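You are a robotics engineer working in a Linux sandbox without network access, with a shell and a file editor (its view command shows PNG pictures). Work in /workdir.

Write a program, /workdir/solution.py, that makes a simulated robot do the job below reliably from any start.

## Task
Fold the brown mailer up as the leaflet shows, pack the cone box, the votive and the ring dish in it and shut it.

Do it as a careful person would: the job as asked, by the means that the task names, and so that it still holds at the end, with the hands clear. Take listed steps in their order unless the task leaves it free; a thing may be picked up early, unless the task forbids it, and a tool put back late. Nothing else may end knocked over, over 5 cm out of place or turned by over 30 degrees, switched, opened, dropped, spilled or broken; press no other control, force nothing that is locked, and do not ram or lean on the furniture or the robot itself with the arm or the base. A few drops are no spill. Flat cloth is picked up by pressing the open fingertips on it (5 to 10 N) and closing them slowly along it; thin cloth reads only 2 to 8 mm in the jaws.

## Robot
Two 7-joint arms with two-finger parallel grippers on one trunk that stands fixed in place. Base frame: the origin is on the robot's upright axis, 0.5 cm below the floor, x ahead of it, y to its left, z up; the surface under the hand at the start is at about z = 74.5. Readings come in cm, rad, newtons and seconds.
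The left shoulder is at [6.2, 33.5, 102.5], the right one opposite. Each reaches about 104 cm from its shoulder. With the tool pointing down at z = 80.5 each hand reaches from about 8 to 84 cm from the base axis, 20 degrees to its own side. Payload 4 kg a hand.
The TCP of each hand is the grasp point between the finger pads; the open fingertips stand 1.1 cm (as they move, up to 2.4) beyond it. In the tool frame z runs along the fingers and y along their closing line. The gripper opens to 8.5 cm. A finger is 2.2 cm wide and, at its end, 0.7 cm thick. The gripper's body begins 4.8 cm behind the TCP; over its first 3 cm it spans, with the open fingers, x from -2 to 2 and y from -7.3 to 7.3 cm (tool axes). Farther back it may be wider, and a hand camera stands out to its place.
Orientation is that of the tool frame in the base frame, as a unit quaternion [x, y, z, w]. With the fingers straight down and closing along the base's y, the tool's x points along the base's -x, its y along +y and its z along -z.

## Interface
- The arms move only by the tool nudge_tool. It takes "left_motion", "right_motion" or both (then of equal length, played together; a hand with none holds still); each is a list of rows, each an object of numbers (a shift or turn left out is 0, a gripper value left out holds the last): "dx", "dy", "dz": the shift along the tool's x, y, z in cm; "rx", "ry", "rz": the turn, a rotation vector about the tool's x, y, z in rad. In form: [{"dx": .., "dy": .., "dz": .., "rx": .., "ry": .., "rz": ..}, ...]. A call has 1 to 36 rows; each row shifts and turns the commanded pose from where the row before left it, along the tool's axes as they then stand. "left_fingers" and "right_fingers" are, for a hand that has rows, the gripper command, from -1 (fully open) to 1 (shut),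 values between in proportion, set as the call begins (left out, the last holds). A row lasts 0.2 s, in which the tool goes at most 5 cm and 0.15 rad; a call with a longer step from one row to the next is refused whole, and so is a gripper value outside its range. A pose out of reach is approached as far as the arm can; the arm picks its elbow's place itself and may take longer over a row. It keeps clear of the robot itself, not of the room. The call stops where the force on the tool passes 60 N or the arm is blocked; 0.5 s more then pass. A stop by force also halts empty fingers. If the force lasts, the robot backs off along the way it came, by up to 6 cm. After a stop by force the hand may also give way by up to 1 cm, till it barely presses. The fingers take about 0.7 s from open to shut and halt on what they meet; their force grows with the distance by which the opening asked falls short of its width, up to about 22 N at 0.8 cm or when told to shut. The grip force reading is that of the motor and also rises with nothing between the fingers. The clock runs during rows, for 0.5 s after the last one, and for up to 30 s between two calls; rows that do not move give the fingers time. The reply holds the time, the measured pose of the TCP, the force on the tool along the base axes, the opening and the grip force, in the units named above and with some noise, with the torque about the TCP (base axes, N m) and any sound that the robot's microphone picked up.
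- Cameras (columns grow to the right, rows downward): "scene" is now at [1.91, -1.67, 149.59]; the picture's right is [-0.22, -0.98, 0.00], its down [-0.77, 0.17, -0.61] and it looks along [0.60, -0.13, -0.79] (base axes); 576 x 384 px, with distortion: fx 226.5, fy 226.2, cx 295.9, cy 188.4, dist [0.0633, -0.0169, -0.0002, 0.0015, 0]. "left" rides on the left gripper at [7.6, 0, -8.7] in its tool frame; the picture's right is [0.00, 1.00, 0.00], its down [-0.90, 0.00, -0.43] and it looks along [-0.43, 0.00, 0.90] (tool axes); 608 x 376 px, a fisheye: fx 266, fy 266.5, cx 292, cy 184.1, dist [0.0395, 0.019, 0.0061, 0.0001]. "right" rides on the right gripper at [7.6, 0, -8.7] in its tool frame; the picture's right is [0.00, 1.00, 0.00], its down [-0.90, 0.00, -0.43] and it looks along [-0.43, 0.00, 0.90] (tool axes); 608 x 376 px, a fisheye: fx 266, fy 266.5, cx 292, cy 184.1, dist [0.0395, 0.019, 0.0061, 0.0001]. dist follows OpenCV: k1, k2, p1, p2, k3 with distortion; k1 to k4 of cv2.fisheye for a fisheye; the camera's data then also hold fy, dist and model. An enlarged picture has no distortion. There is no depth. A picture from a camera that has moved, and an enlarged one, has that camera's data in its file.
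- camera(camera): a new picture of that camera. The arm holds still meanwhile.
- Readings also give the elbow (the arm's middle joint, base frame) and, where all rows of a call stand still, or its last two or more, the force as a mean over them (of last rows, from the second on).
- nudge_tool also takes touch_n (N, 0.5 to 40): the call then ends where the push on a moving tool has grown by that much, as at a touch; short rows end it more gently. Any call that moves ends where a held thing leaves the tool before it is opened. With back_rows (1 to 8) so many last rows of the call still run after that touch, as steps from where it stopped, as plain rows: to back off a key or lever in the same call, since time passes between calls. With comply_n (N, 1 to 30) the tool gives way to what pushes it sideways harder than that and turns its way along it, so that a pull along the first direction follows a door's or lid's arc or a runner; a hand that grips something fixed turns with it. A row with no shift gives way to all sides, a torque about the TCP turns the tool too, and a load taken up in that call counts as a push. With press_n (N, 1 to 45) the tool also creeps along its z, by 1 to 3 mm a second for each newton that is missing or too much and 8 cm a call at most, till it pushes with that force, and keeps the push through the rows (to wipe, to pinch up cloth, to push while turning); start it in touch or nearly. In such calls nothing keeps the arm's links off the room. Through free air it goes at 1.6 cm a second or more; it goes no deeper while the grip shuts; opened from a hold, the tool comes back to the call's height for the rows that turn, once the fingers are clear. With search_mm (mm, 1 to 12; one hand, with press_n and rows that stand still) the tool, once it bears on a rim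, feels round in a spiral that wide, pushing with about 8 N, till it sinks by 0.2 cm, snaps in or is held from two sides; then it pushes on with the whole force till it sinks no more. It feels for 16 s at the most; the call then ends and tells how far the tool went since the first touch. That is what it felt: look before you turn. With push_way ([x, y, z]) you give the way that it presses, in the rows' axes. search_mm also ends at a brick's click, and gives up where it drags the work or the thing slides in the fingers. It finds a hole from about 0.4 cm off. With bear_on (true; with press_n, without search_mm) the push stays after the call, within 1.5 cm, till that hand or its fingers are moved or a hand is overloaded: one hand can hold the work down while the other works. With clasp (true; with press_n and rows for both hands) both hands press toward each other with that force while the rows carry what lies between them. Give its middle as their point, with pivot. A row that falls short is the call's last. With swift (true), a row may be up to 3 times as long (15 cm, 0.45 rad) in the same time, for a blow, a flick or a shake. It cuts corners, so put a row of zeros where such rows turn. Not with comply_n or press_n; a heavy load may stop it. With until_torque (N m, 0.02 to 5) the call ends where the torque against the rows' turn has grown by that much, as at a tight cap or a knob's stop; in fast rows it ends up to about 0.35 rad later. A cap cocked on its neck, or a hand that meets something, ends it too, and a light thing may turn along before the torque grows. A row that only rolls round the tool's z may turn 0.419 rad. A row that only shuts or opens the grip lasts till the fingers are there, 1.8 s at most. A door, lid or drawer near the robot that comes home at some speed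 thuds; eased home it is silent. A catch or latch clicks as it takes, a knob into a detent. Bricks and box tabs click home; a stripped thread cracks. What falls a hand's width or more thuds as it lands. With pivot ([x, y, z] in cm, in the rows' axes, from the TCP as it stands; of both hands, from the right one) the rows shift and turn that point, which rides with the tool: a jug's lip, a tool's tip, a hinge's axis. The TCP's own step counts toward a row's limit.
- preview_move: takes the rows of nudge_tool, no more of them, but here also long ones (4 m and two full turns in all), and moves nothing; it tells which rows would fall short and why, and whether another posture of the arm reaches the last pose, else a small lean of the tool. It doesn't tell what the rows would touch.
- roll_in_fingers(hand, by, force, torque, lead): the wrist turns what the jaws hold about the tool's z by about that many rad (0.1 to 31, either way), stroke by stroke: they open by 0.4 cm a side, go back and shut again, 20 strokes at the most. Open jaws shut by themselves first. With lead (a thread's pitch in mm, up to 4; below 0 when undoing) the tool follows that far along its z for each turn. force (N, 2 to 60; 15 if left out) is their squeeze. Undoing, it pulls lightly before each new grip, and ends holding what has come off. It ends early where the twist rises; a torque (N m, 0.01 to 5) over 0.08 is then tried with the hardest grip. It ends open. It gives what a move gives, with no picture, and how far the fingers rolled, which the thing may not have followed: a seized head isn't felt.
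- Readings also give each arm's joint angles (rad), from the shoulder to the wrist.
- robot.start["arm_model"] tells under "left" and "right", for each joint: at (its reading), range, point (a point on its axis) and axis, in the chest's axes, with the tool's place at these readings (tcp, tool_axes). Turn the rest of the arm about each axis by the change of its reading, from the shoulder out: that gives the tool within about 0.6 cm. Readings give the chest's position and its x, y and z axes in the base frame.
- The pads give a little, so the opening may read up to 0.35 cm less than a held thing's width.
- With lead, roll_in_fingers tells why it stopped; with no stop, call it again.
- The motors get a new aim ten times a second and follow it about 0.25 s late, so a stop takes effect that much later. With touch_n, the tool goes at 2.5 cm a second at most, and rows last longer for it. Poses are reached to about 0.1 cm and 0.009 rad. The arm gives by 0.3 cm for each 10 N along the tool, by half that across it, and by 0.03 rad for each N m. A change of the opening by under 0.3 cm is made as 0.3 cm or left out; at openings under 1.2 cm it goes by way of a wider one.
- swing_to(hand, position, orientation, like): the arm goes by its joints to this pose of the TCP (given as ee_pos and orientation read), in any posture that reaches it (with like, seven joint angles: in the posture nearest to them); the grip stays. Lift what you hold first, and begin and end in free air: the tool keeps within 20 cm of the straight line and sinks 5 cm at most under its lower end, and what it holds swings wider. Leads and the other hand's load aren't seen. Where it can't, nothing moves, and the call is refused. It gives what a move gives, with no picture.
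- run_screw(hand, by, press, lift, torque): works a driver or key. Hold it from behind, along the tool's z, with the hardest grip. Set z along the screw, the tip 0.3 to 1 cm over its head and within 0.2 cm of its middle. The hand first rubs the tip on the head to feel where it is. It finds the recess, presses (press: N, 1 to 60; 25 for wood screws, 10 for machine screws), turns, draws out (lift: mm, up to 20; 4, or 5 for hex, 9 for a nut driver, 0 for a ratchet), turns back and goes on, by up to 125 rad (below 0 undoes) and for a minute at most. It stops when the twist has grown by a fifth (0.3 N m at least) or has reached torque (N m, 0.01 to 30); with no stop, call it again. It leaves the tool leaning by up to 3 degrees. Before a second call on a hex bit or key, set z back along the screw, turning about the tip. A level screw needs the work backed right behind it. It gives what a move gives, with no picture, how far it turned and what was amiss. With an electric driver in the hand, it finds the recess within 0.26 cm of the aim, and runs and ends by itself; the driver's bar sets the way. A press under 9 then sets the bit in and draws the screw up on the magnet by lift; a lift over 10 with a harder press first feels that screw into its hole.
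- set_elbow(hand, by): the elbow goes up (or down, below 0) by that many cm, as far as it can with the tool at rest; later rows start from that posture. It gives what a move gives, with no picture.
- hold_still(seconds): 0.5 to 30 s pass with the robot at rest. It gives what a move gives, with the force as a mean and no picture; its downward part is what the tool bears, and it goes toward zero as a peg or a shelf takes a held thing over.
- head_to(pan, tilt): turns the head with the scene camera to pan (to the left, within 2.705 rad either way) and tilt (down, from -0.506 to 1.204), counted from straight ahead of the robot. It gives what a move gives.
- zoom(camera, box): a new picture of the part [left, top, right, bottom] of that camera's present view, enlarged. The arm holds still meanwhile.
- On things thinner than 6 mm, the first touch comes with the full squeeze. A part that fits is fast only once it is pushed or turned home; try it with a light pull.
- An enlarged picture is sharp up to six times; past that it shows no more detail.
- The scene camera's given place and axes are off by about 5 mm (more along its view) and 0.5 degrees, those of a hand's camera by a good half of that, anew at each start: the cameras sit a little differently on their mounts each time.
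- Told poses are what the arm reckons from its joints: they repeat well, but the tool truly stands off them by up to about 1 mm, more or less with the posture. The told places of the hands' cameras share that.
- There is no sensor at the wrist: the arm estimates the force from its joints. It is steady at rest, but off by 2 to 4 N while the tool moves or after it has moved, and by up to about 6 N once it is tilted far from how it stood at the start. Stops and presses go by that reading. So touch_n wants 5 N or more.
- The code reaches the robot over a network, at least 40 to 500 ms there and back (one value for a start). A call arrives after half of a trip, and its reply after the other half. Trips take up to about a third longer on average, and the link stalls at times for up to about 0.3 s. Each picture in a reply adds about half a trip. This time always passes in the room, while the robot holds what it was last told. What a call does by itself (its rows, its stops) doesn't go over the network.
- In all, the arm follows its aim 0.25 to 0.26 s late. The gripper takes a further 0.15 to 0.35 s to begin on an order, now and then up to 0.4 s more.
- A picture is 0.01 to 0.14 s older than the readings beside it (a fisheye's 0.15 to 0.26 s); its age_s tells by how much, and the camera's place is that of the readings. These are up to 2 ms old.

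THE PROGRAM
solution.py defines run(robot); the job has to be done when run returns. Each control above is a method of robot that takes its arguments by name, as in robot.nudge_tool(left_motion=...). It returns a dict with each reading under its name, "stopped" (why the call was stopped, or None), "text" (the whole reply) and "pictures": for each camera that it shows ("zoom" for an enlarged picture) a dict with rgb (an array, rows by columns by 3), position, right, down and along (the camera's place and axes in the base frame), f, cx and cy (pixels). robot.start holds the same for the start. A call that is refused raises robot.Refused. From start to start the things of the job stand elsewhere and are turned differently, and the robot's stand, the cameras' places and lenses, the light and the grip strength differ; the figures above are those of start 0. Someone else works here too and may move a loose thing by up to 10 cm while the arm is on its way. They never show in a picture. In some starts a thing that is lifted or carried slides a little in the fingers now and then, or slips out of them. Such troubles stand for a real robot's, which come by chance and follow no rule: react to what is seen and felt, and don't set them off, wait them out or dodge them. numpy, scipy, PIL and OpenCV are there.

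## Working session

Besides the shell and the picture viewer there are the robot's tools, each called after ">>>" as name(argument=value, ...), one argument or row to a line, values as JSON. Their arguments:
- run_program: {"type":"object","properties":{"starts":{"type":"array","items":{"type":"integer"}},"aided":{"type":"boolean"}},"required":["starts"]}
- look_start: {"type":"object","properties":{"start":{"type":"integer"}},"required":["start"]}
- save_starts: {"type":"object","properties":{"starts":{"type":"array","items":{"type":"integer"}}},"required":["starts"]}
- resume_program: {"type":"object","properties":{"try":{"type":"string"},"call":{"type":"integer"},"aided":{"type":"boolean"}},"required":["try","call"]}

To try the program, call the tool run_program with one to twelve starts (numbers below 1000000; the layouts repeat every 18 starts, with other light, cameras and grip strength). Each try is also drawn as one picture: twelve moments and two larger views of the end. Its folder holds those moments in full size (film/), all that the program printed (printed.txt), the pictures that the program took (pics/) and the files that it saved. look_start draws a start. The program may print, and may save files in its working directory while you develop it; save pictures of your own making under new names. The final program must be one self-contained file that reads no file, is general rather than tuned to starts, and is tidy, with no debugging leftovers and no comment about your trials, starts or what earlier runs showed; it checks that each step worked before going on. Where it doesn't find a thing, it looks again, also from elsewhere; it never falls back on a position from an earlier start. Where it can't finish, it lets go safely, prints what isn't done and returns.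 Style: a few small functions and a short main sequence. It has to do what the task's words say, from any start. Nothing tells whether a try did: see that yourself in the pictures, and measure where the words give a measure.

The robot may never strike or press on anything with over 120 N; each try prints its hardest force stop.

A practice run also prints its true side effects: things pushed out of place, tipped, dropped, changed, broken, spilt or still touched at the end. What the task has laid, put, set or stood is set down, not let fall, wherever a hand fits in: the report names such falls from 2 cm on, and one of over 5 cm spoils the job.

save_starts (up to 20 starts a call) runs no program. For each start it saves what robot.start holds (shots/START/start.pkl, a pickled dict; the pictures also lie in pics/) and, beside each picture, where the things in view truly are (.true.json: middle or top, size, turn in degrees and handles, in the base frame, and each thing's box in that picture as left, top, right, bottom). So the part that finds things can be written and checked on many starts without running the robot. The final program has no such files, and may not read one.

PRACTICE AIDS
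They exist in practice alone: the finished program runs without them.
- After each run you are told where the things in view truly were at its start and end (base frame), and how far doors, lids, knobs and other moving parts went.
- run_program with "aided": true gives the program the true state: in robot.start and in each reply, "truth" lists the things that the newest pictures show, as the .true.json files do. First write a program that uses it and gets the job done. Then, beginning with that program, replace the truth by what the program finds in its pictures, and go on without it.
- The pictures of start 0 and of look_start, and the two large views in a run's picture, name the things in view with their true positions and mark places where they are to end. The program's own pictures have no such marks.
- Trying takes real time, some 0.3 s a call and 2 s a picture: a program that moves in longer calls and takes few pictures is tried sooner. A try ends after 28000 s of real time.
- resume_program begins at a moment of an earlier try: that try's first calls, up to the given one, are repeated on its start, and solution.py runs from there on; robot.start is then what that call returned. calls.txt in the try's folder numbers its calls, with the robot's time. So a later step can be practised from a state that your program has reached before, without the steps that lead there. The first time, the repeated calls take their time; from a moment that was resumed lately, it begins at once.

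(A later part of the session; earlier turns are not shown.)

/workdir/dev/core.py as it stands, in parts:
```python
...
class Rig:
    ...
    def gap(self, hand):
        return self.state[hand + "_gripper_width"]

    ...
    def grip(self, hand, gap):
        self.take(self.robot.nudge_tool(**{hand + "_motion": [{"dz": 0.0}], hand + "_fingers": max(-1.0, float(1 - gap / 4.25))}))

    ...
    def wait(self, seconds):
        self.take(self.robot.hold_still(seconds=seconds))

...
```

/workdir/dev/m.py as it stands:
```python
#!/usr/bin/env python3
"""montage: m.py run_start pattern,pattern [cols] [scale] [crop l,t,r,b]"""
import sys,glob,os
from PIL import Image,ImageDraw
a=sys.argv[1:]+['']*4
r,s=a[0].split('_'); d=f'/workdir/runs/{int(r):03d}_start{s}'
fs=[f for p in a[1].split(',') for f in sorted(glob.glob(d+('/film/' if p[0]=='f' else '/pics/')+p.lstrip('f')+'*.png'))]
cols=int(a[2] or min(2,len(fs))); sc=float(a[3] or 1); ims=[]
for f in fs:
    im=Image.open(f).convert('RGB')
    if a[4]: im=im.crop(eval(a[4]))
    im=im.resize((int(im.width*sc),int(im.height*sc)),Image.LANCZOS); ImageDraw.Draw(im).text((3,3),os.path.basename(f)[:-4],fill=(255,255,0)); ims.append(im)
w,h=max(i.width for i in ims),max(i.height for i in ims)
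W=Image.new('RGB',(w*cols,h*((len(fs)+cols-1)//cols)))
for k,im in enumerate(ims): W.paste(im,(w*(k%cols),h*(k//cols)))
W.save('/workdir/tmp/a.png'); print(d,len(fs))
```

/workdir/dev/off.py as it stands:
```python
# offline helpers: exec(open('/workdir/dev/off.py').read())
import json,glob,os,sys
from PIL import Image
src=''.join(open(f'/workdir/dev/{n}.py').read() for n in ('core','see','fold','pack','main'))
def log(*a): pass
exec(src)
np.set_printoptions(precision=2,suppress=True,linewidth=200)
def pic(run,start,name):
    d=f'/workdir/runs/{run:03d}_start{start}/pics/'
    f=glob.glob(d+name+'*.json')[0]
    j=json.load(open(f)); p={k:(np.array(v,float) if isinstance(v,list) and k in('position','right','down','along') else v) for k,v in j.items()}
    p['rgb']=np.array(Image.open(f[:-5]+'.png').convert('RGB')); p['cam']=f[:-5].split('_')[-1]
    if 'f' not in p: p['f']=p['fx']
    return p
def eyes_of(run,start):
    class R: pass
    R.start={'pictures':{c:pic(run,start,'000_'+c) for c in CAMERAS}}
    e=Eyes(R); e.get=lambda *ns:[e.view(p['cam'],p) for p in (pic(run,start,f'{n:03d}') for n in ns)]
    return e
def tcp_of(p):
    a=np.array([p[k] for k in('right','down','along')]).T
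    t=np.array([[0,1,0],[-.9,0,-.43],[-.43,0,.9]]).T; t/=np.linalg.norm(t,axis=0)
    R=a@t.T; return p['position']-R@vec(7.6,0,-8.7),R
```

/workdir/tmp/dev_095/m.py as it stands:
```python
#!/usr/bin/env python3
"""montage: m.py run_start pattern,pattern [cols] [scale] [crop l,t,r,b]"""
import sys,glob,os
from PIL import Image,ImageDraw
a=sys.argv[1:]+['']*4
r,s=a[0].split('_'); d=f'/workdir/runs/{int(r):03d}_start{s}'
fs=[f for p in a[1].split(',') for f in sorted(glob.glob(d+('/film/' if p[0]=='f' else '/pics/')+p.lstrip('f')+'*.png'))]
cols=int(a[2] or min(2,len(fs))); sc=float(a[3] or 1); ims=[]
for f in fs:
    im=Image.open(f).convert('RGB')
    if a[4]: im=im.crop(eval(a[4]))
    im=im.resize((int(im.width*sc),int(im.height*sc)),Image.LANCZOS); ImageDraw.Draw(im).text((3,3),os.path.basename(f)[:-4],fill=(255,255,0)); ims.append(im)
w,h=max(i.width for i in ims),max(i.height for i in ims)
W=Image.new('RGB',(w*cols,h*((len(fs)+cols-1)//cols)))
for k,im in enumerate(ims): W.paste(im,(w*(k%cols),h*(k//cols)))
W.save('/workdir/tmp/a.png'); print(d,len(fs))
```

```bash
cd /workdir; grep -l thud runs/*/log.txt | tr '\n' ' '; echo; grep -B1 -h "left the tool" runs/{091,100,101,103,087,086}_*/log.txt | grep -v "^--" | grep -v "left the tool" | awk '{print $2}' | sort | uniq -c; awk 'NR>=236 {printf "%s:%s%.1f ", $1, substr($4,1,1), $2-t} {t=$2}' runs/102_start308/calls.txt | cut -c1-2600; echo; awk 'NR>=236 && NR<380 {printf "%s:%s%.1f ", $1, substr($4,1,1), $2-t} {t=$2}' runs/103_start308/calls.txt
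```

```text
runs/087_start117/log.txt 
      1 let_go
     60 press
      1 press_tabs
      7 put
    248 roll_side
     36 shut_lid
236:n3.1 237:n2.9 238:c0.5 239:s3.6 240:s2.2 241:s2.4 242:s2.5 243:n2.3 244:n8.8 245:n2.2 246:n1.9 247:n8.1 248:n4.8 249:n1.7 250:n1.5 251:n1.5 252:n1.4 253:n8.2 254:n3.1 255:n1.3 256:n1.5 257:n1.5 258:n2.1 259:n1.3 260:n1.6 261:n1.8 262:n1.5 263:n1.1 264:n1.7 265:n1.3 266:n1.3 267:n1.3 268:n1.3 269:n1.3 270:n1.3 271:n1.5 272:n1.2 273:n1.5 274:n1.2 275:h2.9 276:n1.2 277:n2.4 278:n3.2 279:n2.0 280:n1.5 281:s2.5 282:s2.4 283:s2.4 284:s2.2 285:n2.1 286:n1.1 287:n1.5 288:n1.2 289:n2.6 290:n1.5 291:n1.8 292:n1.1 293:n2.6 294:n2.9 295:n1.8 296:n1.8 297:s4.4 298:s4.3 299:s4.4 300:n2.1 301:n8.1 302:n2.1 303:n2.0 304:n8.1 305:n4.7 306:n1.6 307:n1.7 308:n1.4 309:n1.7 310:n8.1 311:n3.1 312:n1.4 313:n1.5 314:n1.6 315:n1.5 316:n1.3 317:n1.5 318:n1.8 319:n1.5 320:n1.1 321:n1.4 322:n1.3 323:n1.4 324:n1.4 325:n1.2 326:n1.3 327:n1.4 328:n1.3 329:n1.3 330:n1.3 331:n1.4 332:n1.3 333:n1.3 334:n1.3 335:h2.9 336:n1.5 337:h2.9 338:n2.0 339:h2.9 340:n6.0 341:h2.8 342:n1.4 343:h3.1 344:n5.9 345:h2.9 346:n1.4 347:n1.3 348:h3.0 349:n2.2 350:n1.9 351:h3.0 352:n2.0 353:h2.9 354:n2.9 355:n2.0 356:h2.9 357:n2.1 358:h2.9 359:n1.1 360:n1.7 361:n3.3 362:n2.1 363:n1.8 364:s2.3 365:n2.1 366:n8.2 367:n2.0 368:n1.9 369:n8.1 370:n4.8 371:n1.6 372:n1.7 373:n1.6 374:n1.5 375:n8.2 376:n3.1 377:n1.3 378:n1.5 379:n1.5 380:n1.3 381:n1.3 382:n1.6 383:n1.6 384:n1.5 385:n1.2 386:n1.5 387:n1.4 388:n1.6 389:n1.2 390:n1.4 391:n1.3 392:n1.3 393:n1.3 394:n1.3 395:n1.4 396:n1.4 397:n1.4 398:n1.3 399:h3.0 400:n2.4 401:n1.4 402:h3.0 403:n1.5 404:h3.0 405:n2.4 406:n1.4 407:h2.9 408:n1.7 409:h3.0 410:n2.3 411:n1.3 412:h2.9 413:n1.5 414:n1.3 415:n1.3 416:n1.3 417:n1.4 418:n1.2 419:n1.4 420:n1.3 421:n1.3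 422:h2.9 423:n2.9 424:n2.0 425:h2.9 426:n1.9 427:n2.1 428:h2.9 429:n1.9 430:h3.0 431:n1.6 432:h2.8 433:n1.3 434:n2.3 435:n3.5 436:n2.3 437:n1.7 438:s2.0 439:s1.6 440:n2.1 441:n8.1 442:n2.2 443:n1.8 444:n8.2 445:n4.7 446:n1.6 447:n1.8 448:n1.5 449:n1.5 450:n8.1 451:n3.1 452:n1.3 453:n1.6 454:n1.5 455:n1.4 456:n1.4 457:n1.5 458:n1.7 459:n1.5 460:n1.1 461:n1.4 462:n1.3 463:n1.5 464:n1.3 465:n1.3 466:n1.3 467:n1.3 468:n1.4 469:n1.3 470:n1.4 471:n1.4 472:n1.3 473:n1.4 474:n1.3 475:h3.0 476:n2.3 477:n1.3 478:h2.9 479:n1.5 480:h3.0 481:n2.8 482:n1.9 483:h2.9 484:n1.5 485:n1.3 486:n1.3 487:n1.3 488:n1.3 489:n1.4 490:n1.4 491:n1.3 492:n1.3 493:n1.3 494:h2.9 495:n2.9 496:n1.9 497:h2.9 498:n2.0 499:h2.9 500:n2.4 501:n1.3 502:h3.0 503:n1.9 504:h2.9 505:n2.5 506:n1.5 507:n1.3 508:n1.2 509:n1.3 510:n1.4 511:n1.3 512:n1.3 513:n1.5 514:n1.3 515:n1.3 516:h3.1 517:n2.3 518:n1.9 519:h2.9 520:n1.1 521:n2.1 522:n3.5 523:n2.0 524:n1.2

236:n7.2 237:h5.9 238:n3.0 239:n2.9 240:c0.5 241:s2.7 242:s2.6 243:s2.6 244:s2.4 245:n2.8 246:n8.9 247:n2.1 248:n1.8 249:n8.1 250:n4.8 251:n1.7 252:n1.6 253:n1.6 254:n1.6 255:n8.2 256:n3.1 257:n1.3 258:n1.5 259:n1.6 260:n1.4 261:n1.3 262:n1.5 263:n1.7 264:n1.5 265:n1.1 266:n1.5 267:n1.3 268:n1.3 269:n1.3 270:n1.3 271:n1.4 272:n1.2 273:n1.5 274:n1.3 275:n1.3 276:n1.4 277:n1.3 278:h2.9 279:n1.1 280:n1.6 281:n3.3 282:n1.9 283:n1.7 284:s2.6 285:s2.4 286:s2.4 287:s2.6 288:n3.0 289:n1.2 290:n1.7 291:n1.2 292:n2.8 293:n1.5 294:n1.8 295:n1.1 296:n2.5 297:n3.0 298:n1.9 299:n1.7 300:s4.4 301:s4.2 302:s4.2 303:n2.2 304:n8.0 305:n2.2 306:n1.9 307:n8.1 308:n4.7 309:n1.5 310:n1.5 311:n1.7 312:n1.5 313:n1.5 314:n8.1 315:n3.1 316:n1.3 317:n1.5 318:n1.6 319:n1.5 320:n1.6 321:n1.0 322:n1.6 323:n1.8 324:n1.5 325:n1.8 326:n1.2 327:n1.5 328:n1.4 329:n1.5 330:n1.3 331:n1.4 332:n1.4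 333:n1.3 334:n1.3 335:n1.3 336:n1.3 337:n1.3 338:n1.4 339:h3.0 340:n1.1 341:n1.8 342:n3.3 343:n2.0 344:n1.1 345:n2.0 346:n2.8 347:n1.8 348:s4.9 349:s4.6 350:n1.4 351:n1.3 352:n1.7 353:s8.3 354:n1.3 355:c0.4 356:c0.6 357:c0.6 358:n2.2 359:s6.2 360:n1.9 361:n2.5 362:c0.6 363:n1.5 364:n3.0 365:n1.7 366:n6.5 367:n3.7 368:n2.6 369:n2.0 370:n1.5 371:n1.5 372:n1.8 373:n1.9 374:n1.5 375:s4.3 376:s4.3 377:n1.4 378:s1.3 379:n1.5 
```

>>> resume_program(
  try="102_start308",
  call=300,
  aided=true,
)

```text
start 308: the program ran to its end; ended at 815 s after 5 calls; force stops 0; side effects: mailer is still touched; mailer right side is still touched; mailer right inner is still touched; mailer left inner is still touched; picture: runs/107_start308/film.png
truly, at the start (base frame, cm): brown mailer middle [39.8, -21.0, 73.8], turned -97.0 degrees; cone box middle [55.8, -46.1, 74.6], turned 127.0 degrees; brown mailer inside top [40.2, -21.1, 73.9], turned -97.0 degrees; votive middle [68.1, 9.2, 74.7], turned 174.0 degrees; ring dish middle [70.2, -41.7, 74.5], turned -87.0 degrees; brown mailer left inner wall middle [42.0, -1.8, 73.8], turned to 0.0 degrees (shut 90.0, open 0.0); brown mailer left wall top middle [41.7, -5.1, 73.8], turned to 0.0 degrees (shut 90.0, open 0.0); brown mailer left outer wall middle [41.3, -8.5, 73.8], turned to 0.0 degrees (shut 90.0, open 0.0); brown mailer left front ear middle [32.2, -8.1, 73.8], turned to -0.0 degrees (shut 90.0, open 0.0); drain pin middle [43.6, 15.3, 76.4], turned -88.0 degrees; drain pin middle [48.4, 15.5, 76.4], turned -88.0 degrees; brown mailer left back ear middle [50.2, -10.2, 73.8], turned to 0.0 degrees (shut 90.0, open 0.0); pin block middle [48.4, 15.5, 74.7], turned -88.0 degrees; drain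 pin middle [53.2, 15.6, 76.4], turned -88.0 degrees; planter core middle [38.1, 22.6, 75.8], turned 92.0 degrees; brown mailer front wall middle [30.7, -20.0, 73.8], turned to 0.0 degrees (shut 90.0, open 0.0)
truly, at the end (base frame, cm): brown mailer middle [54.3, -5.1, 73.8], turned -85.0 degrees; cone box middle [55.8, -46.1, 74.6], turned 127.0 degrees; brown mailer inside top [54.7, -5.1, 73.9], turned -85.0 degrees; votive middle [68.1, 9.2, 74.7], turned 174.0 degrees; ring dish middle [70.2, -41.7, 74.5], turned -87.0 degrees; brown mailer right front ear middle [51.6, -14.6, 76.8], turned to 89.5 degrees (shut 90.0, open 0.0); brown mailer right outer wall middle [55.2, -14.7, 76.8], turned to 89.6 degrees (shut 90.0, open 0.0); brown mailer right inner wall middle [55.1, -14.0, 77.0], turned to 97.5 degrees (shut 90.0, open 0.0); brown mailer right wall top middle [55.1, -14.3, 79.9], turned to 83.0 degrees (shut 90.0, open 0.0); drain pin middle [48.4, 15.5, 76.4], turned -88.0 degrees; drain pin middle [53.2, 15.8, 76.4], turned -85.0 degrees; brown mailer left inner wall middle [52.8, 13.1, 76.4], turned to 41.3 degrees (shut 90.0, open 0.0); brown mailer right back ear middle [58.7, -14.0, 76.8], turned to 89.5 degrees (shut 90.0, open 0.0); pin block middle [48.4, 15.5, 74.7], turned -88.0 degrees; drain pin middle [43.6, 15.3, 76.4], turned -88.0 degrees; brown mailer left wall top middle [53.0, 10.9, 74.1], turned to 7.1 degrees (shut 90.0, open 0.0)
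truly, parts that move: brown mailer left inner wall turns from 90 (shut) to 0 (open) degrees: 0 at the start, 0 to 49.2 on the way, 41.3 at the end; brown mailer left wall top turns from 90 (shut) to 0 (open) degrees: 0 at the start, -0.3 to 11.2 on the way, 7.1 at the end; brown mailer left outer wall turns from 90 (shut) to 0 (open) degrees: 0 at the start, 0 to 85.8 on the way, 20.5 at the end; brown mailer left front ear turns from 90 (shut) to 0 (open) degrees: -0 at the start, -2.7 to 148.5 on the way, 86.5 at the end; brown mailer left back ear turns from 90 (shut) to 0 (open) degrees: 0 at the start, 0 to 156.1 on the way, 91.8 at the end; brown mailer front wall turns from 90 (shut) to 0 (open) degrees: 0 at the start, 0 to 135.8 on the way, 87.8 at the end; brown mailer right inner wall turns from 90 (shut) to 0 (open) degrees: 0 at the start, 0 to 120.7 on the way, 97.5 at the end; brown mailer right wall top turns from 90 (shut) to 0 (open) degrees: 0 at the start, -0.2 to 86.1 on the way, 83 at the end
time_s: 812.2 | left_ee_pos: [50.37, 15.44, 81.37] | left_contact_force: [0.3, 4.5, 5.3] | left_gripper_width: 0.0 | left_grasp_force: 25.4 | left_joint angles: [-0.12, 0.806, -0.901, 1.944, 1.225, 0.813, -1.609] | right_ee_pos: [52.51, -14.57, 76.52] | right_contact_force: [-5.6, -0.8, 30.3] | right_still pressing with: 30 | right_gripper_width: 0.94 | right_grasp_force: 31.4 | right_joint angles: [0.407, 0.721, -0.019, 1.923, 0.33, 0.274, -0.642] | left joints allow a turn about the tool's z of: [4.712, -3.491]
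[54.3 -5.1 73.8] 5.0 left tip [-1.5  20.81  5.24] z [ 0.26  0.   -0.97] y [ 0.01 -1.    0.  ] right tip [-2.01 -9.26  0.36] z [ 0.25  0.01 -0.97] y [-0.   -1.   -0.01]
{'liw': 41, 'lwt': 7, 'rbe': 90, 'rfe': 90, 'riw': 98, 'row': 90, 'rwt': 83}
```

```bash
cd /workdir && grep -E "low=" runs/103_start308/log.txt | cut -c1-170 | head -20; grep -B1 -A2 "left the tool" runs/{091,100,101,103,087,086}_*/log.txt | grep -A2 -- "-[0-9]* put" | cut -c6-210 | head -40; python3 dev/m.py 102_308 fff05,fff06,fff07,fff08 2 1.0
```

```text
103 crease  l[-1.0,8.7,10.0]w0.00/22 F[-1,1,2] liw=38 low=85 lwt=7
105 crease  l[-1.0,19.2,6.8]w0.00/26 F[0,0,0] liw=26 low=46 lwt=1
119 hold_down  l[3.5,1.4,1.7]w0.00/26 F[0,0,0] low=45
120 hold_down T l[3.5,1.4,0.8]w0.00/22 F[1,-0,1] liw=25 low=44
121 hold_down P l[3.6,1.3,0.7]w0.00/23 F[-8,9,33] low=43 M=0.2,0.0,0.2y0t0
188 slide  l[10.6,27.5,0.7]w0.27/27 F[-0,-1,8] bw=86 fw=79 lbe=89 low=28 l=-1 M=11.8,18.0,0.2y20t0
194 slide  l[2.8,10.8,0.7]w0.27/27 F[1,-0,4] bw=87 low=27 M=-1.0,2.0,0.2y-10t0
200 slide  l[2.3,8.7,0.7]w0.27/27 F[-1,3,5] bw=87 lbe=100 low=36 M=0.0,0.0,0.2y-2t0
304 roll_side  l[-1.5,5.7,9.1]w0.00/26 F[-0,2,3] lfe=89 liw=41 low=85 lwt=34 riw=95 M=0.0,0.2,0.2y-1t0
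307 roll_side  l[-1.6,14.9,8.1]w6.40/0 F[2,2,4] lfe=88 liw=36 low=68 lwt=30
308 roll_side  l[-1.6,7.2,2.6]w6.47/2 F[2,1,6] lfe=89 liw=63 low=86 lwt=49 rwt=85
309 roll_side G l[-1.7,7.2,2.4]w6.40/8 F[-1,2,5] liw=71 low=87 lwt=42
311 roll_side G l[-1.8,7.2,3.0]w8.19/0 F[1,1,4] liw=54 low=80 lwt=29
314 roll_side  l[-1.6,13.3,8.0]w5.81/0 F[1,1,3] liw=54 low=70 lwt=32
315 roll_side  l[-1.6,8.7,5.6]w5.85/0 F[2,0,4] lfe=90 liw=70 low=90 lwt=43 riw=96
317 roll_side G l[-1.7,7.8,5.2]w4.88/2 F[1,1,4] lfe=89 liw=73 low=89 lwt=42
318 roll_side  l[-1.6,7.6,3.9]w4.91/2 F[1,4,5] lfe=90 liw=80 low=90 lwt=48
END fw=89 lbe=90 lfe=90 liw=94 low=90 lwt=86 M=-0.5,0.0,0.2y0t0 riw=96 rwt=83 rfe=90 row=90 bw=91 llw=95 l=91.0 rbe=90 rlw=92 tf=89 ring=1.9,-4.7,1.3t0 voti=2.1,3.9,1.5t0
091_start125/log.txt-369 put  r[7.1,-35.8,8.3]w0.00/27 F[-0,-2,-3] ring=6.5,-36.4,1.0t0
091_start125/log.txt:   ! stopped in row 6 (right hand): the held thing left the tool; the commanded pose is now the measured one
091_start125/log.txt-370 put  r[-2.5,-22.0,9.6]w0.00/28 F[-1,1,-1]
091_start125/log.txt-371 park  r[-2.6,-22.0,27.0]w0.00/27 F[-1,-1,0]


091_start127/log.txt-434 put  l[11.6,1.7,8.6]w0.00/25 F[1,-0,-1] voti=11.6,1.7,1.2t0
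091_start127/log.txt:   ! stopped in row 6 (left hand): the held thing left the tool; the commanded pose is now the measured one
091_start127/log.txt-435 put  l[-2.5,22.1,9.7]w0.00/25 F[1,-1,-0]
091_start127/log.txt-436 park  l[-2.6,22.0,27.1]w0.00/25 F[0,0,-1]


091_start88/log.txt-420 put  l[7.4,15.6,8.0]w0.00/26 F[1,-1,-4] voti=8.0,16.2,1.2t0
091_start88/log.txt:   ! stopped in row 5 (left hand): the held thing left the tool; the commanded pose is now the measured one
091_start88/log.txt-421 put  l[-2.5,22.0,9.6]w0.00/26 F[0,-0,-2]
091_start88/log.txt-422 park  l[-2.5,22.0,27.0]w0.00/25 F[-0,-1,-3]


087_start117/log.txt-366 put  l[8.6,20.9,9.6]w0.00/30 F[-0,2,-2] voti=12.8,21.5,1.2t0
087_start117/log.txt:   ! heard: thud | stopped in row 15 (left hand): the held thing left the tool; the commanded pose is now the measured one
087_start117/log.txt-367 put  l[-2.5,22.0,9.7]w0.00/30 F[1,1,1]
087_start117/log.txt-368 park  l[-2.5,21.9,27.0]w0.00/31 F[0,-1,-2]


087_start123/log.txt-388 put  l[19.8,12.1,6.7]w0.00/31 F[-1,0,3] voti=19.4,14.0,1.2t0
087_start123/log.txt:   ! stopped in row 4 (left hand): the held thing left the tool; the commanded pose is now the measured one
087_start123/log.txt-389 put  l[-2.5,22.0,9.6]w0.00/31 F[2,0,1]
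087_start123/log.txt-390 park  l[-2.4,22.0,27.0]w0.00/31 F[1,1,-1]


087_start48/log.txt-431 put  l[20.3,24.9,6.4]w0.00/16 F[0,-1,-1]
087_start48/log.txt:   ! stopped in row 4 (left hand): the held thing left the tool; the commanded pose is now the measured one
087_start48/log.txt-432 put  l[-2.5,22.0,9.7]w0.00/18 F[-0,0,-0]
087_start48/log.txt-433 park  l[-2.5,22.0,27.0]w0.00/16 F[0,-1,-1]


086_start94/log.txt-377 put  l[15.0,4.2,7.8]w0.00/31 F[1,1,-2] voti=17.5,5.7,1.2t0
086_start94/log.txt:   ! stopped in row 5 (left hand): the held thing left the tool; the commanded pose is now the measured one
086_start94/log.txt-378 put  l[-2.5,22.0,9.6]w0.00/31 F[-0,-1,-1]
086_start94/log.txt-379 park  l[-2.5,21.9,27.0]w0.00/31 F[1,-2,0]
/workdir/runs/102_start308 4
```

View /workdir/tmp/a.png

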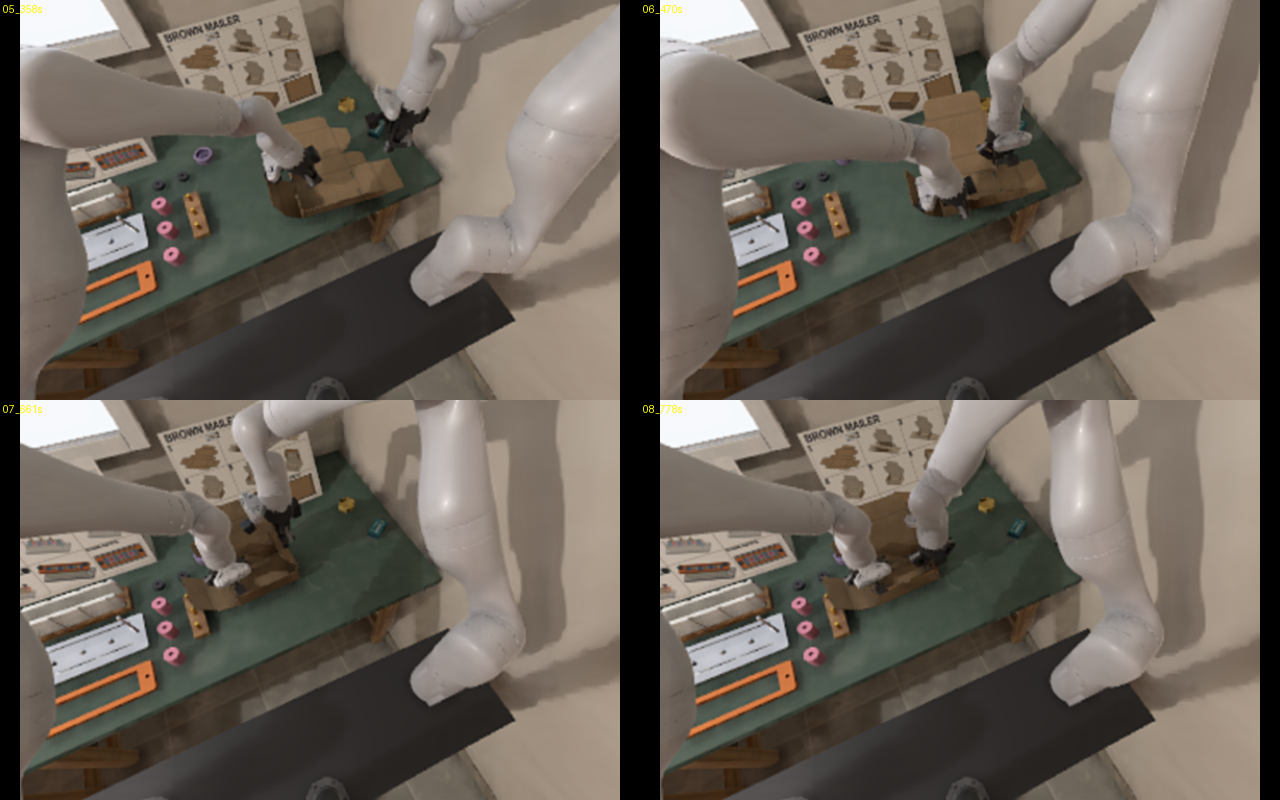

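```bash
cd /workdir; grep -E "^(7[5-9]|8[0-4]) " runs/103_start307/joints.txt; grep -B4 -A3 "^81 " runs/103_start307/log.txt | cut -c1-200; head -12 runs/103_start307/log.txt | cut -c1-160; cat dev/dry.py; cat tmp/d7.py dev/d18
```

```text
75 fold_front_ear  l 0.88,0.78,-0.19,1.54,0.17,0.84,-0.48 e 25,11,132 r -0.30,0.81,-0.07,2.43,-1.87,0.66,0.20 e 35,-43,132
76 fold_front_ear  l 0.89,0.74,-0.19,1.63,0.17,0.79,-0.50 e 24,11,134 r -0.30,0.81,-0.07,2.43,-1.87,0.66,0.20 e 35,-43,132
77 fold_front_ear  l 0.88,0.64,-0.21,1.58,0.15,0.93,-0.48 e 22,14,136 r -0.30,0.81,-0.07,2.43,-1.87,0.66,0.20 e 35,-43,132
81 pry S l 0.84,0.84,-0.20,1.16,0.15,1.20,-0.90 e 27,10,131 r -0.30,0.81,-0.07,2.43,-1.87,0.66,0.20 e 35,-43,132
82 pry S l 0.82,1.03,-0.16,0.74,0.12,1.46,-1.31 e 31,7,124 r -0.30,0.81,-0.07,2.43,-1.87,0.66,0.20 e 35,-43,132
83 pry S l 0.78,1.24,-0.15,0.30,0.12,1.75,-1.74 e 35,5,116 r -0.30,0.81,-0.07,2.43,-1.87,0.66,0.20 e 35,-43,131
84 pry  l 0.76,1.29,-0.14,0.51,0.11,1.49,-1.75 e 36,5,114 r -0.30,0.81,-0.07,2.43,-1.87,0.66,0.20 e 35,-43,131
76 fold_front_ear  l[-9.9,6.0,5.0]w0.00/19 F[-0,1,-0] fw=80
77 fold_front_ear  l[-10.1,6.0,11.0]w0.00/20 F[-1,-1,1]
  check [-1.]
   room 2.4 3 [ 0.77  1.23 -0.19  0.33  0.15  1.73 -1.75] 
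81 pry S l[-1.1,7.0,11.5]w0.00/20 F[-0,-0,1]
82 pry S l[5.4,9.7,11.4]w0.00/19 F[1,-1,-0]
83 pry S l[8.9,13.7,11.0]w0.00/20 F[1,-1,-0]
84 pry  l[8.8,13.7,1.0]w0.00/20 F[-1,-1,1]
1 unwind S r[-15.8,-41.4,31.1]w8.52/0 F[-0,0,0] M=-13.8,-20.2,-0.8y-38t0
2 unwind S r[-12.2,-36.0,31.0]w8.52/0 F[1,1,-0]
3 unwind S r[-9.6,-29.4,30.6]w8.52/0 F[-0,0,-1]
  search flat mailer [ 36.  -20.   74.5] 0.71
4 park G l[-8.9,13.7,29.7]w0.00/20 F[1,-2,0] M=0.5,-0.5,-0.8y0t0
   room 12.0 2 [ 0.46  0.66 -0.18  1.13 -0.1   1.37  1.65] 
5 park S l[-4.1,17.3,25.8]w0.00/19 F[1,-1,-2]
6 park S l[0.0,22.0,22.0]w0.00/20 F[1,-2,1]
7 park  l[0.0,21.9,22.0]w0.00/19 F[2,-1,1]
8 park G r[9.5,-5.3,29.3]w0.00/21 F[-0,-0,0]
   room 4.1 2 [-0.45 -0.27 -0.19  2.27 -0.18  1.09  1.25] 
9 park S r[5.3,-11.9,26.4]w0.00/21 F[-1,0,-0]
"""kinematic stand-in for the robot"""
import pickle, json, glob, sys, time
src = ''.join(open(f'/workdir/dev/{n}.py').read() for n in ('core','see','fold','pack','main') if glob.glob(f'/workdir/dev/{n}.py'))
exec(compile(src,'src','exec'))
np.set_printoptions(precision=2, suppress=True, linewidth=200)
def log(*a): pass
def truth(n):
    T={}
    for f in glob.glob(f'/workdir/shots/{n}/pics/*.true.json'):
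        d=json.load(open(f)); d=d if isinstance(d,list) else d.get('things',d)
        for t in d: T[t['name']]=t
    return T
class Dry:
    class Refused(Exception): pass
    def __init__(s,n):
        s.start=pickle.load(open(f'/workdir/shots/{n}/start.pkl','rb')); s.st={k:v for k,v in s.start.items()}
        s.arms={h:Arm(s.start['arm_model'][h],vec(*s.start['chest position'])) for h in SIDE}; s.st['text']='click'; s.st['stopped']=None; s.rig=None; s.worst=99
    def put(s,h,p,R,q):
        s.st[h+'_ee_pos']=list(p); s.st[h+'_orientation']=list(Rotation.from_matrix(R).as_quat()); s.st[h+'_joint angles']=list(q)
    def nudge_tool(s,**k):
        s.st['stopped']=None
        for h in SIDE:
            if h+'_fingers' in k: s.st[h+'_gripper_width']=max(0.2,4.25*(1-k[h+'_fingers'])); s.st[h+'_grasp_force']=20
            rs=k.get(h+'_motion',[])
            if 'touch_n' in k: rs=rs[:int(len(rs)*0.55)]; s.st['stopped']='force'
            for r in rs:
                p=vec(*s.st[h+'_ee_pos']); R=Rotation.from_quat(s.st[h+'_orientation']).as_matrix()
                d=[r.get(a,0) for a in ('dx','dy','dz','rx','ry','rz')]
                p=p+R@d[:3]; R=R@Rotation.from_rotvec(d[3:]).as_matrix()
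                q,m=s.arms[h].solve((p,R),np.array([s.st[h+'_joint angles']]),3)
                s.put(h,p,R,q[0])
                w=s.rig.room(h,q)[0] if m[0]<0.02 else -20
                if w<s.worst:
                    import traceback
                    s.worst=w; s.why='/'.join([f.name for f in traceback.extract_stack()][-6:-3])+'.'+h[0]+' '+str(min(parts(s.rig,h,q).items(),key=lambda kv:np.ravel(kv[1])[0]))
        return dict(s.st)
    def swing_to(s,hand,position,orientation,like):
        s.st['stopped']=None; s.put(hand,position,Rotation.from_quat(orientation).as_matrix(),like); return dict(s.st)
    def hold_still(s,seconds): s.st['stopped']=None; return dict(s.st)
def parts(g,hand,joints):
    arm, other = g.arms[hand], OTHER[hand]
    balls, others = arm.balls(joints), g.arms[other].balls(g.joints(other))[0]
    x, y, z = balls.transpose(2, 0, 1)
    D=cdist(balls.reshape(-1, 3), others) - Arm.RADII
    gaps = dict(wall=balls @ g.wall[0] - g.wall[1]-Arm.CORNERS, mast=np.hypot(x + 2, y) - 8, bar=np.maximum(x - 14, z - 90), other=D.min(1).reshape(x.shape) - 1)
    out={k:(round((v-Arm.RADII).min(),1),int((v-Arm.RADII).argmin())) for k,v in gaps.items()}
    out['other']+=(int(D[out['other'][1]].argmin()),)
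    out['play']=round(25*arm.play(joints)[0],1); return {k:tuple(map(float,v)) if isinstance(v,tuple) else float(v) for k,v in out.items()}
def explain(g,hand,path):
    route,room=g.route(hand,path); print('room',room)
    arm=g.arms[hand]; q=route[-1:]
    for j in route: print(' swing',j,parts(g,hand,j[None]))
    for i,pose in enumerate(in_steps([g.to_base(p) for p in path],4.0)):
        q,m=arm.solve(pose,q,2)
        if i%3==0: print(' path',q[0],m.round(3),parts(g,hand,q))
def setup(n):
    r=Dry(n); g=Rig(r); r.rig=g; T=truth(n); m=T['brown mailer']
    g.origin=vec(*m['centre'][:2],T['votive']['foot_top_z'][0]); g.axes=turn(Z,m['yaw']+90); g.T=T
    return g
def explain_rows(g,hand,path):
    arm=g.arms[hand]; q=g.joints(hand)
    for i,pose in enumerate(in_steps([g.to_base(p) for p in [g.pose(hand),*path]],4.0)):
        q,m=arm.solve(pose,q,2)
        if i%2==0: print(' rows',q[0],m.round(3),parts(g,hand,q))

_reach=Rig.reach
VERB=[0]
def reach(self,hand,gap,*path):
    try: _reach(self,hand,gap,*path)
    except Trouble:
        if VERB[0]: explain(self,hand,[self.above(path[0]),*path,self.above(path[-1])])
        raise
Rig.reach=reach
def from_run(g,run,call=None):
    L=open(f'/workdir/runs/{run}/joints.txt').read().strip().split('\n')
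    w=(L[-1] if call is None else [l for l in L if l.startswith(f'{call} ')][0]).split()
    for h in SIDE:
        q=np.array([[float(x) for x in w[w.index(h[0])+1].split(',')]]); _,_,p,R=g.arms[h].shape(q); g.robot.put(h,p[0],R[0],q[0])
    g.state=dict(g.robot.st); g.aim={h:g.reading(h) for h in SIDE}
exec(open('/workdir/dev/dry2.py').read()); THR=0.15
def search(v,shape,mid,r=100): return (g.true,1) if shape is BLANK else (None,float(np.linalg.norm(vec(*g.T[shape.name]['centre'][:2])-mid[:2])<r))
def find(g,e,shape,views):
    if shape is BLANK: return g.true[0].copy(),g.true[1]
    t=g.T[shape.name]; return vec(*t['centre'][:2],g.origin[2]),turn(Z,t['yaw']+90*(shape is CONE_BOX))
class Blind:
    def shows(s,*a): return np.zeros((1,1))
Eyes.look=lambda s,*c: [Blind()] if len(c)==1 and sys._getframe(1).f_code.co_name!='survey' else s.first
Eyes.fit=lambda s,v,sh,pose,**k:(pose,99)
def job(g,e):
    v=survey(g,e); a,b=(work_spot(g,v,c) for c in (SIDES_ROOM,LID_ROOM)); log('spot',(a[0],round(heading(a[1][:,0])))); fold_flat(g,e); fold_back_wall(g,e,a); fold_sides(g,e); pack(g,e); fold_lid(g,e,b); tip_lid(g,'left'); shut_lid(g,'left')
def fold(rig,eyes,step,hand,*a): step(rig,hand)
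_put,_pick=put,pick
def pick(g,e,shape,plan): g.cur=shape; return _pick(g,e,shape,plan)
def put(g,plan):
    _put(g,plan); P,Q=plan.path[-1]; Q=Q@plan.grasp[1].T; P=P-Q@plan.grasp[0]; p,Rr=g.to_base((P,Q)); g.T[g.cur.name]=dict(centre=p,yaw=heading(Rr[:,0])-90*(g.cur is CONE_BOX))
    if len(plan.path)==6: R.append(f'[{g.cur.name[:4]} {plan.hand[0]} {plan.pose[0][:2].round()} y{heading(plan.pose[1][:,0]):.0f} l{np.degrees(np.arccos(-plan.grasp[1][2,2])):.0f}'+(f' STAGE {P[:2].round()}]' if len(plan.path)==6 else ']'))
def log(*a):
    if a[0]=='spot': R.append(f'S{a[1][0][:2]}{a[1][1]}')
_bare=bare; _plans=plans; LAST=[]
def plans(*a): LAST[:]=a; return _plans(*a)
def cause(self,hand,path):
    route, room = self.route(hand, path); arm=self.arms[hand]; q=route[-1:]; W=[(v if not isinstance(v,tuple) else v[0],'S'+k,v) for j in route for k,v in parts(self,hand,j[None]).items()]
    for i,pose in enumerate(in_steps([self.to_base(p) for p in [self.above(path[0]), *path, self.above(path[-1])]],4.0)):
        q,m=arm.solve(pose,q,2); W+=[(v if not isinstance(v,tuple) else v[0],k+str(i),v) for k,v in parts(self,hand,q).items()]+([(-99+i,'miss'+str(i),0)] if m[0]>0.05 else [])
    w=min(W,key=lambda w:w[0]); return f"{room:.0f}{w[1]}"+(f"b{w[2][1]:.0f}" if isinstance(w[2],tuple) else '')
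for n in map(int,sys.argv[1:]):
    g=setup(n); g.true=g.origin.copy(),g.axes.copy(); T0=dict(g.T); R.clear(); t=time.time()
    def bare(views,P):
        L=(P-g.true[0])@g.true[1]
        return _bare(views,P) if P.ndim>2 else _bare(views,P)|np.array([cv2.pointPolygonTest(np.float32(1.08*BLANK.outline),(float(a),float(b)),False)>0 for a,b,_ in L])|np.any([(np.linalg.norm((P-T0[x.shape.name]['centre'])[:,:2],axis=1)<4.6)&(g.T[x.shape.name] is not T0[x.shape.name]) for x in GOODS],0)
    try: job(g,Eyes(g.robot))
    except Trouble as x: 
        P=list(_plans(*LAST)); R.append(f'FAIL {x} {LAST[1][:2].round()} y{LAST[2]:.0f} spots {len(LAST[3])} plans {len(P)}: '+' '.join(f"{p.hand[0]}{len(p.path)}:{cause(g,p.hand,p.path[3:0:-1]+p.path)}" for p in P[:10]))
    print(n,g.true[0][:2].round(),'>',g.origin[:2].round(),round(heading(g.axes[:,0])),*R,'worst %.1f %s'%(g.robot.worst,g.robot.why) if g.robot.worst<0 else '',flush=True)
#!/bin/bash
cd /workdir; export OMP_NUM_THREADS=1; python3 tmp/d7.py 0 1 2 3 4 5 6 7 8 > tmp/o0 2>&1 & python3 tmp/d7.py 9 10 11 12 13 14 15 16 17 > tmp/o1 2>&1; wait; cat tmp/o0 tmp/o1 | sed 's/\. / /g; s/\.\]/]/g; s/\[ */[/g; s/  */ /g'
```

>>> resume_program(
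  try="102_start307",
  call=77,
  aided=true,
)

```text
start 307: the program ran to its end; ended at 220 s after 5 calls; force stops 0; side effects: mailer is still touched; picture: runs/108_start307/film.png
truly, at the start (base frame, cm): brown mailer middle [36.2, -20.2, 73.7], turned -128.0 degrees; cone box middle [62.1, -47.1, 74.5], turned -87.0 degrees; brown mailer inside top [36.5, -20.5, 73.8], turned -128.0 degrees; votive middle [62.3, -8.5, 74.6], turned -137.0 degrees; ring dish middle [40.0, -49.4, 74.4], turned 12.0 degrees; brown mailer left front ear middle [36.3, -5.2, 73.7], turned to -0.0 degrees (shut 90.0, open 0.0); brown mailer left outer wall middle [43.9, -10.2, 73.7], turned to 0.0 degrees (shut 90.0, open 0.0); brown mailer left wall top middle [46.0, -7.5, 73.7], turned to 0.0 degrees (shut 90.0, open 0.0); brown mailer left inner wall middle [48.0, -4.9, 73.7], turned to 0.0 degrees (shut 90.0, open 0.0); brown mailer right inner wall middle [24.3, -35.5, 73.7], turned to 0.0 degrees (shut 90.0, open 0.0); brown mailer right back ear middle [36.0, -35.3, 73.7], turned to 0.0 degrees (shut 90.0, open 0.0); drain pin middle [44.1, 13.1, 76.3], turned -99.0 degrees; brown mailer right wall top middle [26.4, -32.9, 73.7], turned to 0.0 degrees (shut 90.0, open 0.0); brown mailer front wall middle [28.9, -14.6, 73.7], turned to 0.0 degrees (shut 90.0, open 0.0); drain pin middle [48.9, 12.4, 76.3], turned -99.0 degrees; brown mailer right outer wall middle [28.4, -30.2, 73.7], turned to 0.0 degrees (shut 90.0, open 0.0)
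truly, at the end (base frame, cm): brown mailer middle [36.5, -20.4, 73.7], turned -128.0 degrees; cone box middle [62.1, -47.1, 74.5], turned -87.0 degrees; brown mailer inside top [36.8, -20.6, 73.8], turned -128.0 degrees; votive middle [62.3, -8.5, 74.6], turned -137.0 degrees; ring dish middle [40.0, -49.4, 74.4], turned 12.0 degrees; brown mailer back wall middle [43.8, -26.0, 73.7], turned to 0.0 degrees (shut 90.0, open 0.0); brown mailer front wall middle [31.2, -16.3, 76.6], turned to 80.2 degrees (shut 90.0, open 0.0); brown mailer left front ear middle [39.1, -10.5, 77.0], turned to 87.4 degrees (shut 90.0, open 0.0); brown mailer left back ear middle [51.0, -16.4, 73.7], turned to 0.0 degrees (shut 90.0, open 0.0); brown mailer left outer wall middle [44.2, -10.4, 73.7], turned to 0.0 degrees (shut 90.0, open 0.0); brown mailer right back ear middle [36.3, -35.4, 73.7], turned to 0.0 degrees (shut 90.0, open 0.0); brown mailer right outer wall middle [28.7, -30.3, 73.7], turned to 0.0 degrees (shut 90.0, open 0.0); brown mailer lid middle [50.9, -31.5, 73.7], turned to -0.0 degrees (shut 90.0, open 0.0); brown mailer left wall top middle [46.3, -7.7, 73.7], turned to 0.0 degrees (shut 90.0, open 0.0); brown mailer right front ear middle [23.9, -25.7, 76.5], turned to -1.0 degrees (shut 90.0, open 0.0); brown mailer left lid wing middle [57.6, -23.1, 73.7], turned to 0.0 degrees (shut 90.0, open 0.0)
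truly, parts that move: brown mailer left front ear turns from 90 (shut) to 0 (open) degrees: -0 at the start, -5 to 149.2 on the way, 87.4 at the end; brown mailer left outer wall turns from 90 (shut) to 0 (open) degrees: 0 at the start, 0 to 0.1 on the way, 0 at the end; brown mailer left wall top turns from 90 (shut) to 0 (open) degrees: 0 at the start, 0 to 0 on the way, 0 at the end; brown mailer left inner wall turns from 90 (shut) to 0 (open) degrees: 0 at the start, 0 to 0 on the way, -0 at the end; brown mailer right inner wall turns from 90 (shut) to 0 (open) degrees: 0 at the start, 0 to 0 on the way, -0 at the end; brown mailer right back ear turns from 90 (shut) to 0 (open) degrees: 0 at the start, 0 to 0 on the way, 0 at the end; brown mailer right wall top turns from 90 (shut) to 0 (open) degrees: 0 at the start, 0 to 0 on the way, -0 at the end; brown mailer front wall turns from 90 (shut) to 0 (open) degrees: 0 at the start, 0 to 137.2 on the way, 80.2 at the end
time_s: 217.3 | left_ee_pos: [32.29, -9.39, 86.95] | left_contact_force: [0.0, -0.6, -0.1] | left_gripper_width: 0.0 | left_grasp_force: 20.0 | left_joint angles: [0.887, 0.639, -0.204, 1.578, 0.155, 0.939, -0.485] | right_ee_pos: [40.12, -21.79, 76.28] | right_contact_force: [-1.9, -3.8, 41.1] | right_still pressing with: 42 | right_gripper_width: 0.0 | right_grasp_force: 16.4 | right_joint angles: [-0.278, 0.808, -0.037, 2.44, -1.876, 0.679, 0.201] | left joints allow a turn about the tool's z of: [4.189, -3.316]
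[ 36.5 -20.4  73.7] -38.0 left tip [-10.09   6.09  10.84] z [ 0.  0. -1.] y [ 0.01 -1.   -0.  ] right tip [3.34 2.6  0.7 ] z [-0.15  0.61 -0.78] y [-0.96 -0.26 -0.02]
{'bw': 0, 'fw': 80, 'lbe': 0, 'lfe': 87, 'llw': 0, 'low': 0, 'lwt': 0, 'l': 0, 'rbe': 0, 'rfe': -1, 'row': 0}
```

```bash
cd /workdir; awk 'NR>=152 && NR<164 {printf "%s:%s%.1f ", $1, substr($4,1,1), $2-t} {t=$2}' runs/103_start304/calls.txt; ls shots | sort -n | tr '\n' ' '; cat dev/dry2.py; grep -h "pinch G" runs/{091,100,101,103}_*/log.txt | grep -oE "w[0-9.]+/[0-9]+" | sed 's/.*\///' | sort -n | uniq -c | head -8 | tr '\n' ';'; cat > dev/t17.py <<'E'

def trial(g):
    s = g.robot
    print(s.start['text'][-330:])
    for k in range(4):
        g.wait(0.5); print(g.state['time_s'], g.gap('left'), g.state['left_grasp_force'])
    g.grip('left', 0); print(g.state['time_s'], g.gap('left'), g.state['left_grasp_force'])
E
dev/b t17 1
```

```text
152:n1.3 153:n1.1 154:n1.4 155:s1.9 156:n1.3 157:n0.8 158:n1.3 159:n0.8 160:n2.6 161:n1.2 162:n1.5 163:n1.5 0 1 2 3 4 5 6 7 8 9 10 11 12 13 14 15 16 17 18 19 20 21 22 23 24 25 26 27 28 29 30 31 32 33 34 35 36 37 38 39 40 41 42 43 44 45 46 47 48 49 50 51 52 53 54 55 56 57 58 59 60 61 62 63 64 65 66 67 68 69 80 98 116 134 200 204 206 208 exec(open('/workdir/dev/dry.py').read())
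import traceback
R=[]; THR=1.5; ROOMS=[]
def reach(self, hand, gap, *path):
    self.rise(hand); self.grip(hand, gap)
    full=[self.above(path[0]), *path, self.above(path[-1])]
    route, room = self.route(hand, path); st=traceback.extract_stack(); name=st[-2].name if st[-2].name!='pry' else st[-3].name
    ROOMS.append((room,name.replace('fold_','')+'.'+hand[0]))
    if room<THR:
        arm=self.arms[hand]; q=route[-1:]; W=[(v if not isinstance(v,tuple) else v[0],'S'+k,v) for j in route for k,v in parts(self,hand,j[None]).items()]
        for pose in in_steps([self.to_base(p) for p in full],4.0):
            q,m=arm.solve(pose,q,2); W+=[(v if not isinstance(v,tuple) else v[0],k,v) for k,v in parts(self,hand,q).items()]+([(-20,'miss',float(m[0].round(2)))] if m[0]>0.05 else [])
        R.append(f"{ROOMS[-1][1]} {room:.1f} {min(W,key=lambda w:w[0])[1:]};".replace('.0,',',').replace("'",''))
    P=self.arms[hand].shape(route)[2]; a=self.reading(hand)[0]; dev=np.linalg.norm(P-np.linspace(a,P[-1],len(P)+1)[1:],axis=1)
    if dev.max()>14: R.append(f'DEV {name}.{hand[0]} {dev.max():.0f} at {P[dev.argmax()].round()};')
    if route[-1][5]<0: R.append(f'X {name}.{hand[0]} {route[-1][2]:.1f},{route[-1][5]:.1f};')
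    for joints, position, axes in zip(route, *self.arms[hand].shape(route)[2:]):
        self.take(self.robot.swing_to(hand=hand, position=position.tolist(), like=joints.tolist(), orientation=Rotation.from_matrix(axes).as_quat().tolist()))
        self.aim[hand] = self.reading(hand)
    self.move(hand, path[0])
Rig.reach=reach
      1 6;      1 7;      2 10;      1 12;      1 13;      1 15;      6 16;      8 19;
```

>>> resume_program(
  try="102_start304",
  call=181,
)

```text
start 304: the program ran to its end; ended at 466 s after 5 calls; force stops 0; side effects: mailer is still touched; mailer front is still touched; picture: runs/109_start304/film.png
truly, at the start (base frame, cm): brown mailer middle [38.3, -24.8, 73.6], turned -62.0 degrees; cone box middle [35.9, -49.8, 74.5], turned 48.0 degrees; brown mailer inside top [38.7, -24.6, 73.8], turned -62.0 degrees; votive middle [50.6, 2.6, 74.6], turned 135.0 degrees; ring dish middle [62.2, -43.0, 74.4], turned 171.0 degrees; brown mailer left back ear middle [40.7, -9.9, 73.6], turned to 0.0 degrees (shut 90.0, open 0.0); brown mailer left lid wing middle [49.5, -6.7, 73.6], turned to 0.0 degrees (shut 90.0, open 0.0); brown mailer right inner wall middle [47.4, -41.9, 73.6], turned to 0.0 degrees (shut 90.0, open 0.0); brown mailer right wall top middle [45.8, -38.9, 73.6], turned to 0.0 degrees (shut 90.0, open 0.0); brown mailer back wall middle [46.5, -20.4, 73.6], turned to -0.0 degrees (shut 90.0, open 0.0); brown mailer lid middle [54.4, -16.2, 73.6], turned to -0.0 degrees (shut 90.0, open 0.0); brown mailer right front ear middle [35.9, -39.6, 73.6], turned to -0.0 degrees (shut 90.0, open 0.0); brown mailer right outer wall middle [44.2, -35.9, 73.6], turned to 0.0 degrees (shut 90.0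, open 0.0); brown mailer left outer wall middle [32.4, -13.6, 73.6], turned to 0.0 degrees (shut 90.0, open 0.0); brown mailer left wall top middle [30.8, -10.6, 73.6], turned to 0.0 degrees (shut 90.0, open 0.0); brown mailer left inner wall middle [29.3, -7.6, 73.6], turned to 0.0 degrees (shut 90.0, open 0.0)
truly, at the end (base frame, cm): brown mailer middle [38.9, -24.7, 73.6], turned -63.0 degrees; cone box middle [35.9, -49.8, 74.5], turned 48.0 degrees; brown mailer inside top [39.2, -24.5, 73.8], turned -63.0 degrees; votive middle [50.6, 2.6, 74.6], turned 135.0 degrees; ring dish middle [62.2, -43.0, 74.4], turned 171.0 degrees; brown mailer front wall middle [33.4, -27.5, 76.7], turned to 89.5 degrees (shut 90.0, open 0.0); brown mailer left front ear middle [31.5, -17.9, 76.6], turned to 86.2 degrees (shut 90.0, open 0.0); brown mailer left outer wall middle [33.5, -14.1, 75.6], turned to 41.2 degrees (shut 90.0, open 0.0); brown mailer right back ear middle [51.1, -28.8, 76.4], turned to 91.6 degrees (shut 90.0, open 0.0); brown mailer left wall top middle [32.3, -11.9, 77.9], turned to 0.9 degrees (shut 90.0, open 0.0); brown mailer left inner wall middle [31.6, -10.5, 80.8], turned to 23.4 degrees (shut 90.0, open 0.0); brown mailer right front ear middle [38.8, -38.2, 76.5], turned to -1.1 degrees (shut 90.0, open 0.0); brown mailer right outer wall middle [44.6, -36.0, 73.6], turned to 0.0 degrees (shut 90.0, open 0.0); brown mailer right wall top middle [46.2, -39.0, 73.6], turned to -0.0 degrees (shut 90.0, open 0.0); brown mailer back wall middle [47.1, -20.5, 73.6], turned to 0.0 degrees (shut 90.0, open 0.0); brown mailer left back ear middle [42.8, -12.4, 76.4], turned to 90.8 degrees (shut 90.0, open 0.0)
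truly, parts that move: brown mailer left back ear turns from 90 (shut) to 0 (open) degrees: 0 at the start, 0 to 90.8 on the way, 90.8 at the end; brown mailer left lid wing turns from 90 (shut) to 0 (open) degrees: 0 at the start, 0 to 0 on the way, 0 at the end; brown mailer right inner wall turns from 90 (shut) to 0 (open) degrees: 0 at the start, 0 to 0 on the way, 0 at the end; brown mailer right wall top turns from 90 (shut) to 0 (open) degrees: 0 at the start, 0 to 0 on the way, -0 at the end; brown mailer back wall turns from 90 (shut) to 0 (open) degrees: -0 at the start, -0 to -0 on the way, 0 at the end; brown mailer lid turns from 90 (shut) to 0 (open) degrees: -0 at the start, -0 to -0 on the way, -0 at the end; brown mailer right front ear turns from 90 (shut) to 0 (open) degrees: -0 at the start, -1.1 to -0 on the way, -1.1 at the end; brown mailer right outer wall turns from 90 (shut) to 0 (open) degrees: 0 at the start, 0 to 0 on the way, 0 at the end
0.0
right_grasp_force: 22.7
right_joint angles: [-0.113, 0.583, -0.157, 1.686, 0.11, 0.88, -1.19]
right_elbow: [28.9, -36.22, 137.71]
left joints allow a turn about the tool's z of: [0.698, -6.283]
chest position: [-0.01, -0.0, 102.47]
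chest axes: [[1.0, 0.0, 0.0], [0.0, 1.0, 0.0], [0.0, 0.0, 1.0]]
head pan, tilt: [-0.52, 0.977]
461.1 0.29 2.3
462.4 0.29 2.3
463.6 0.29 2.3
464.7 0.29 2.0
465.5 0.29 2.0
```

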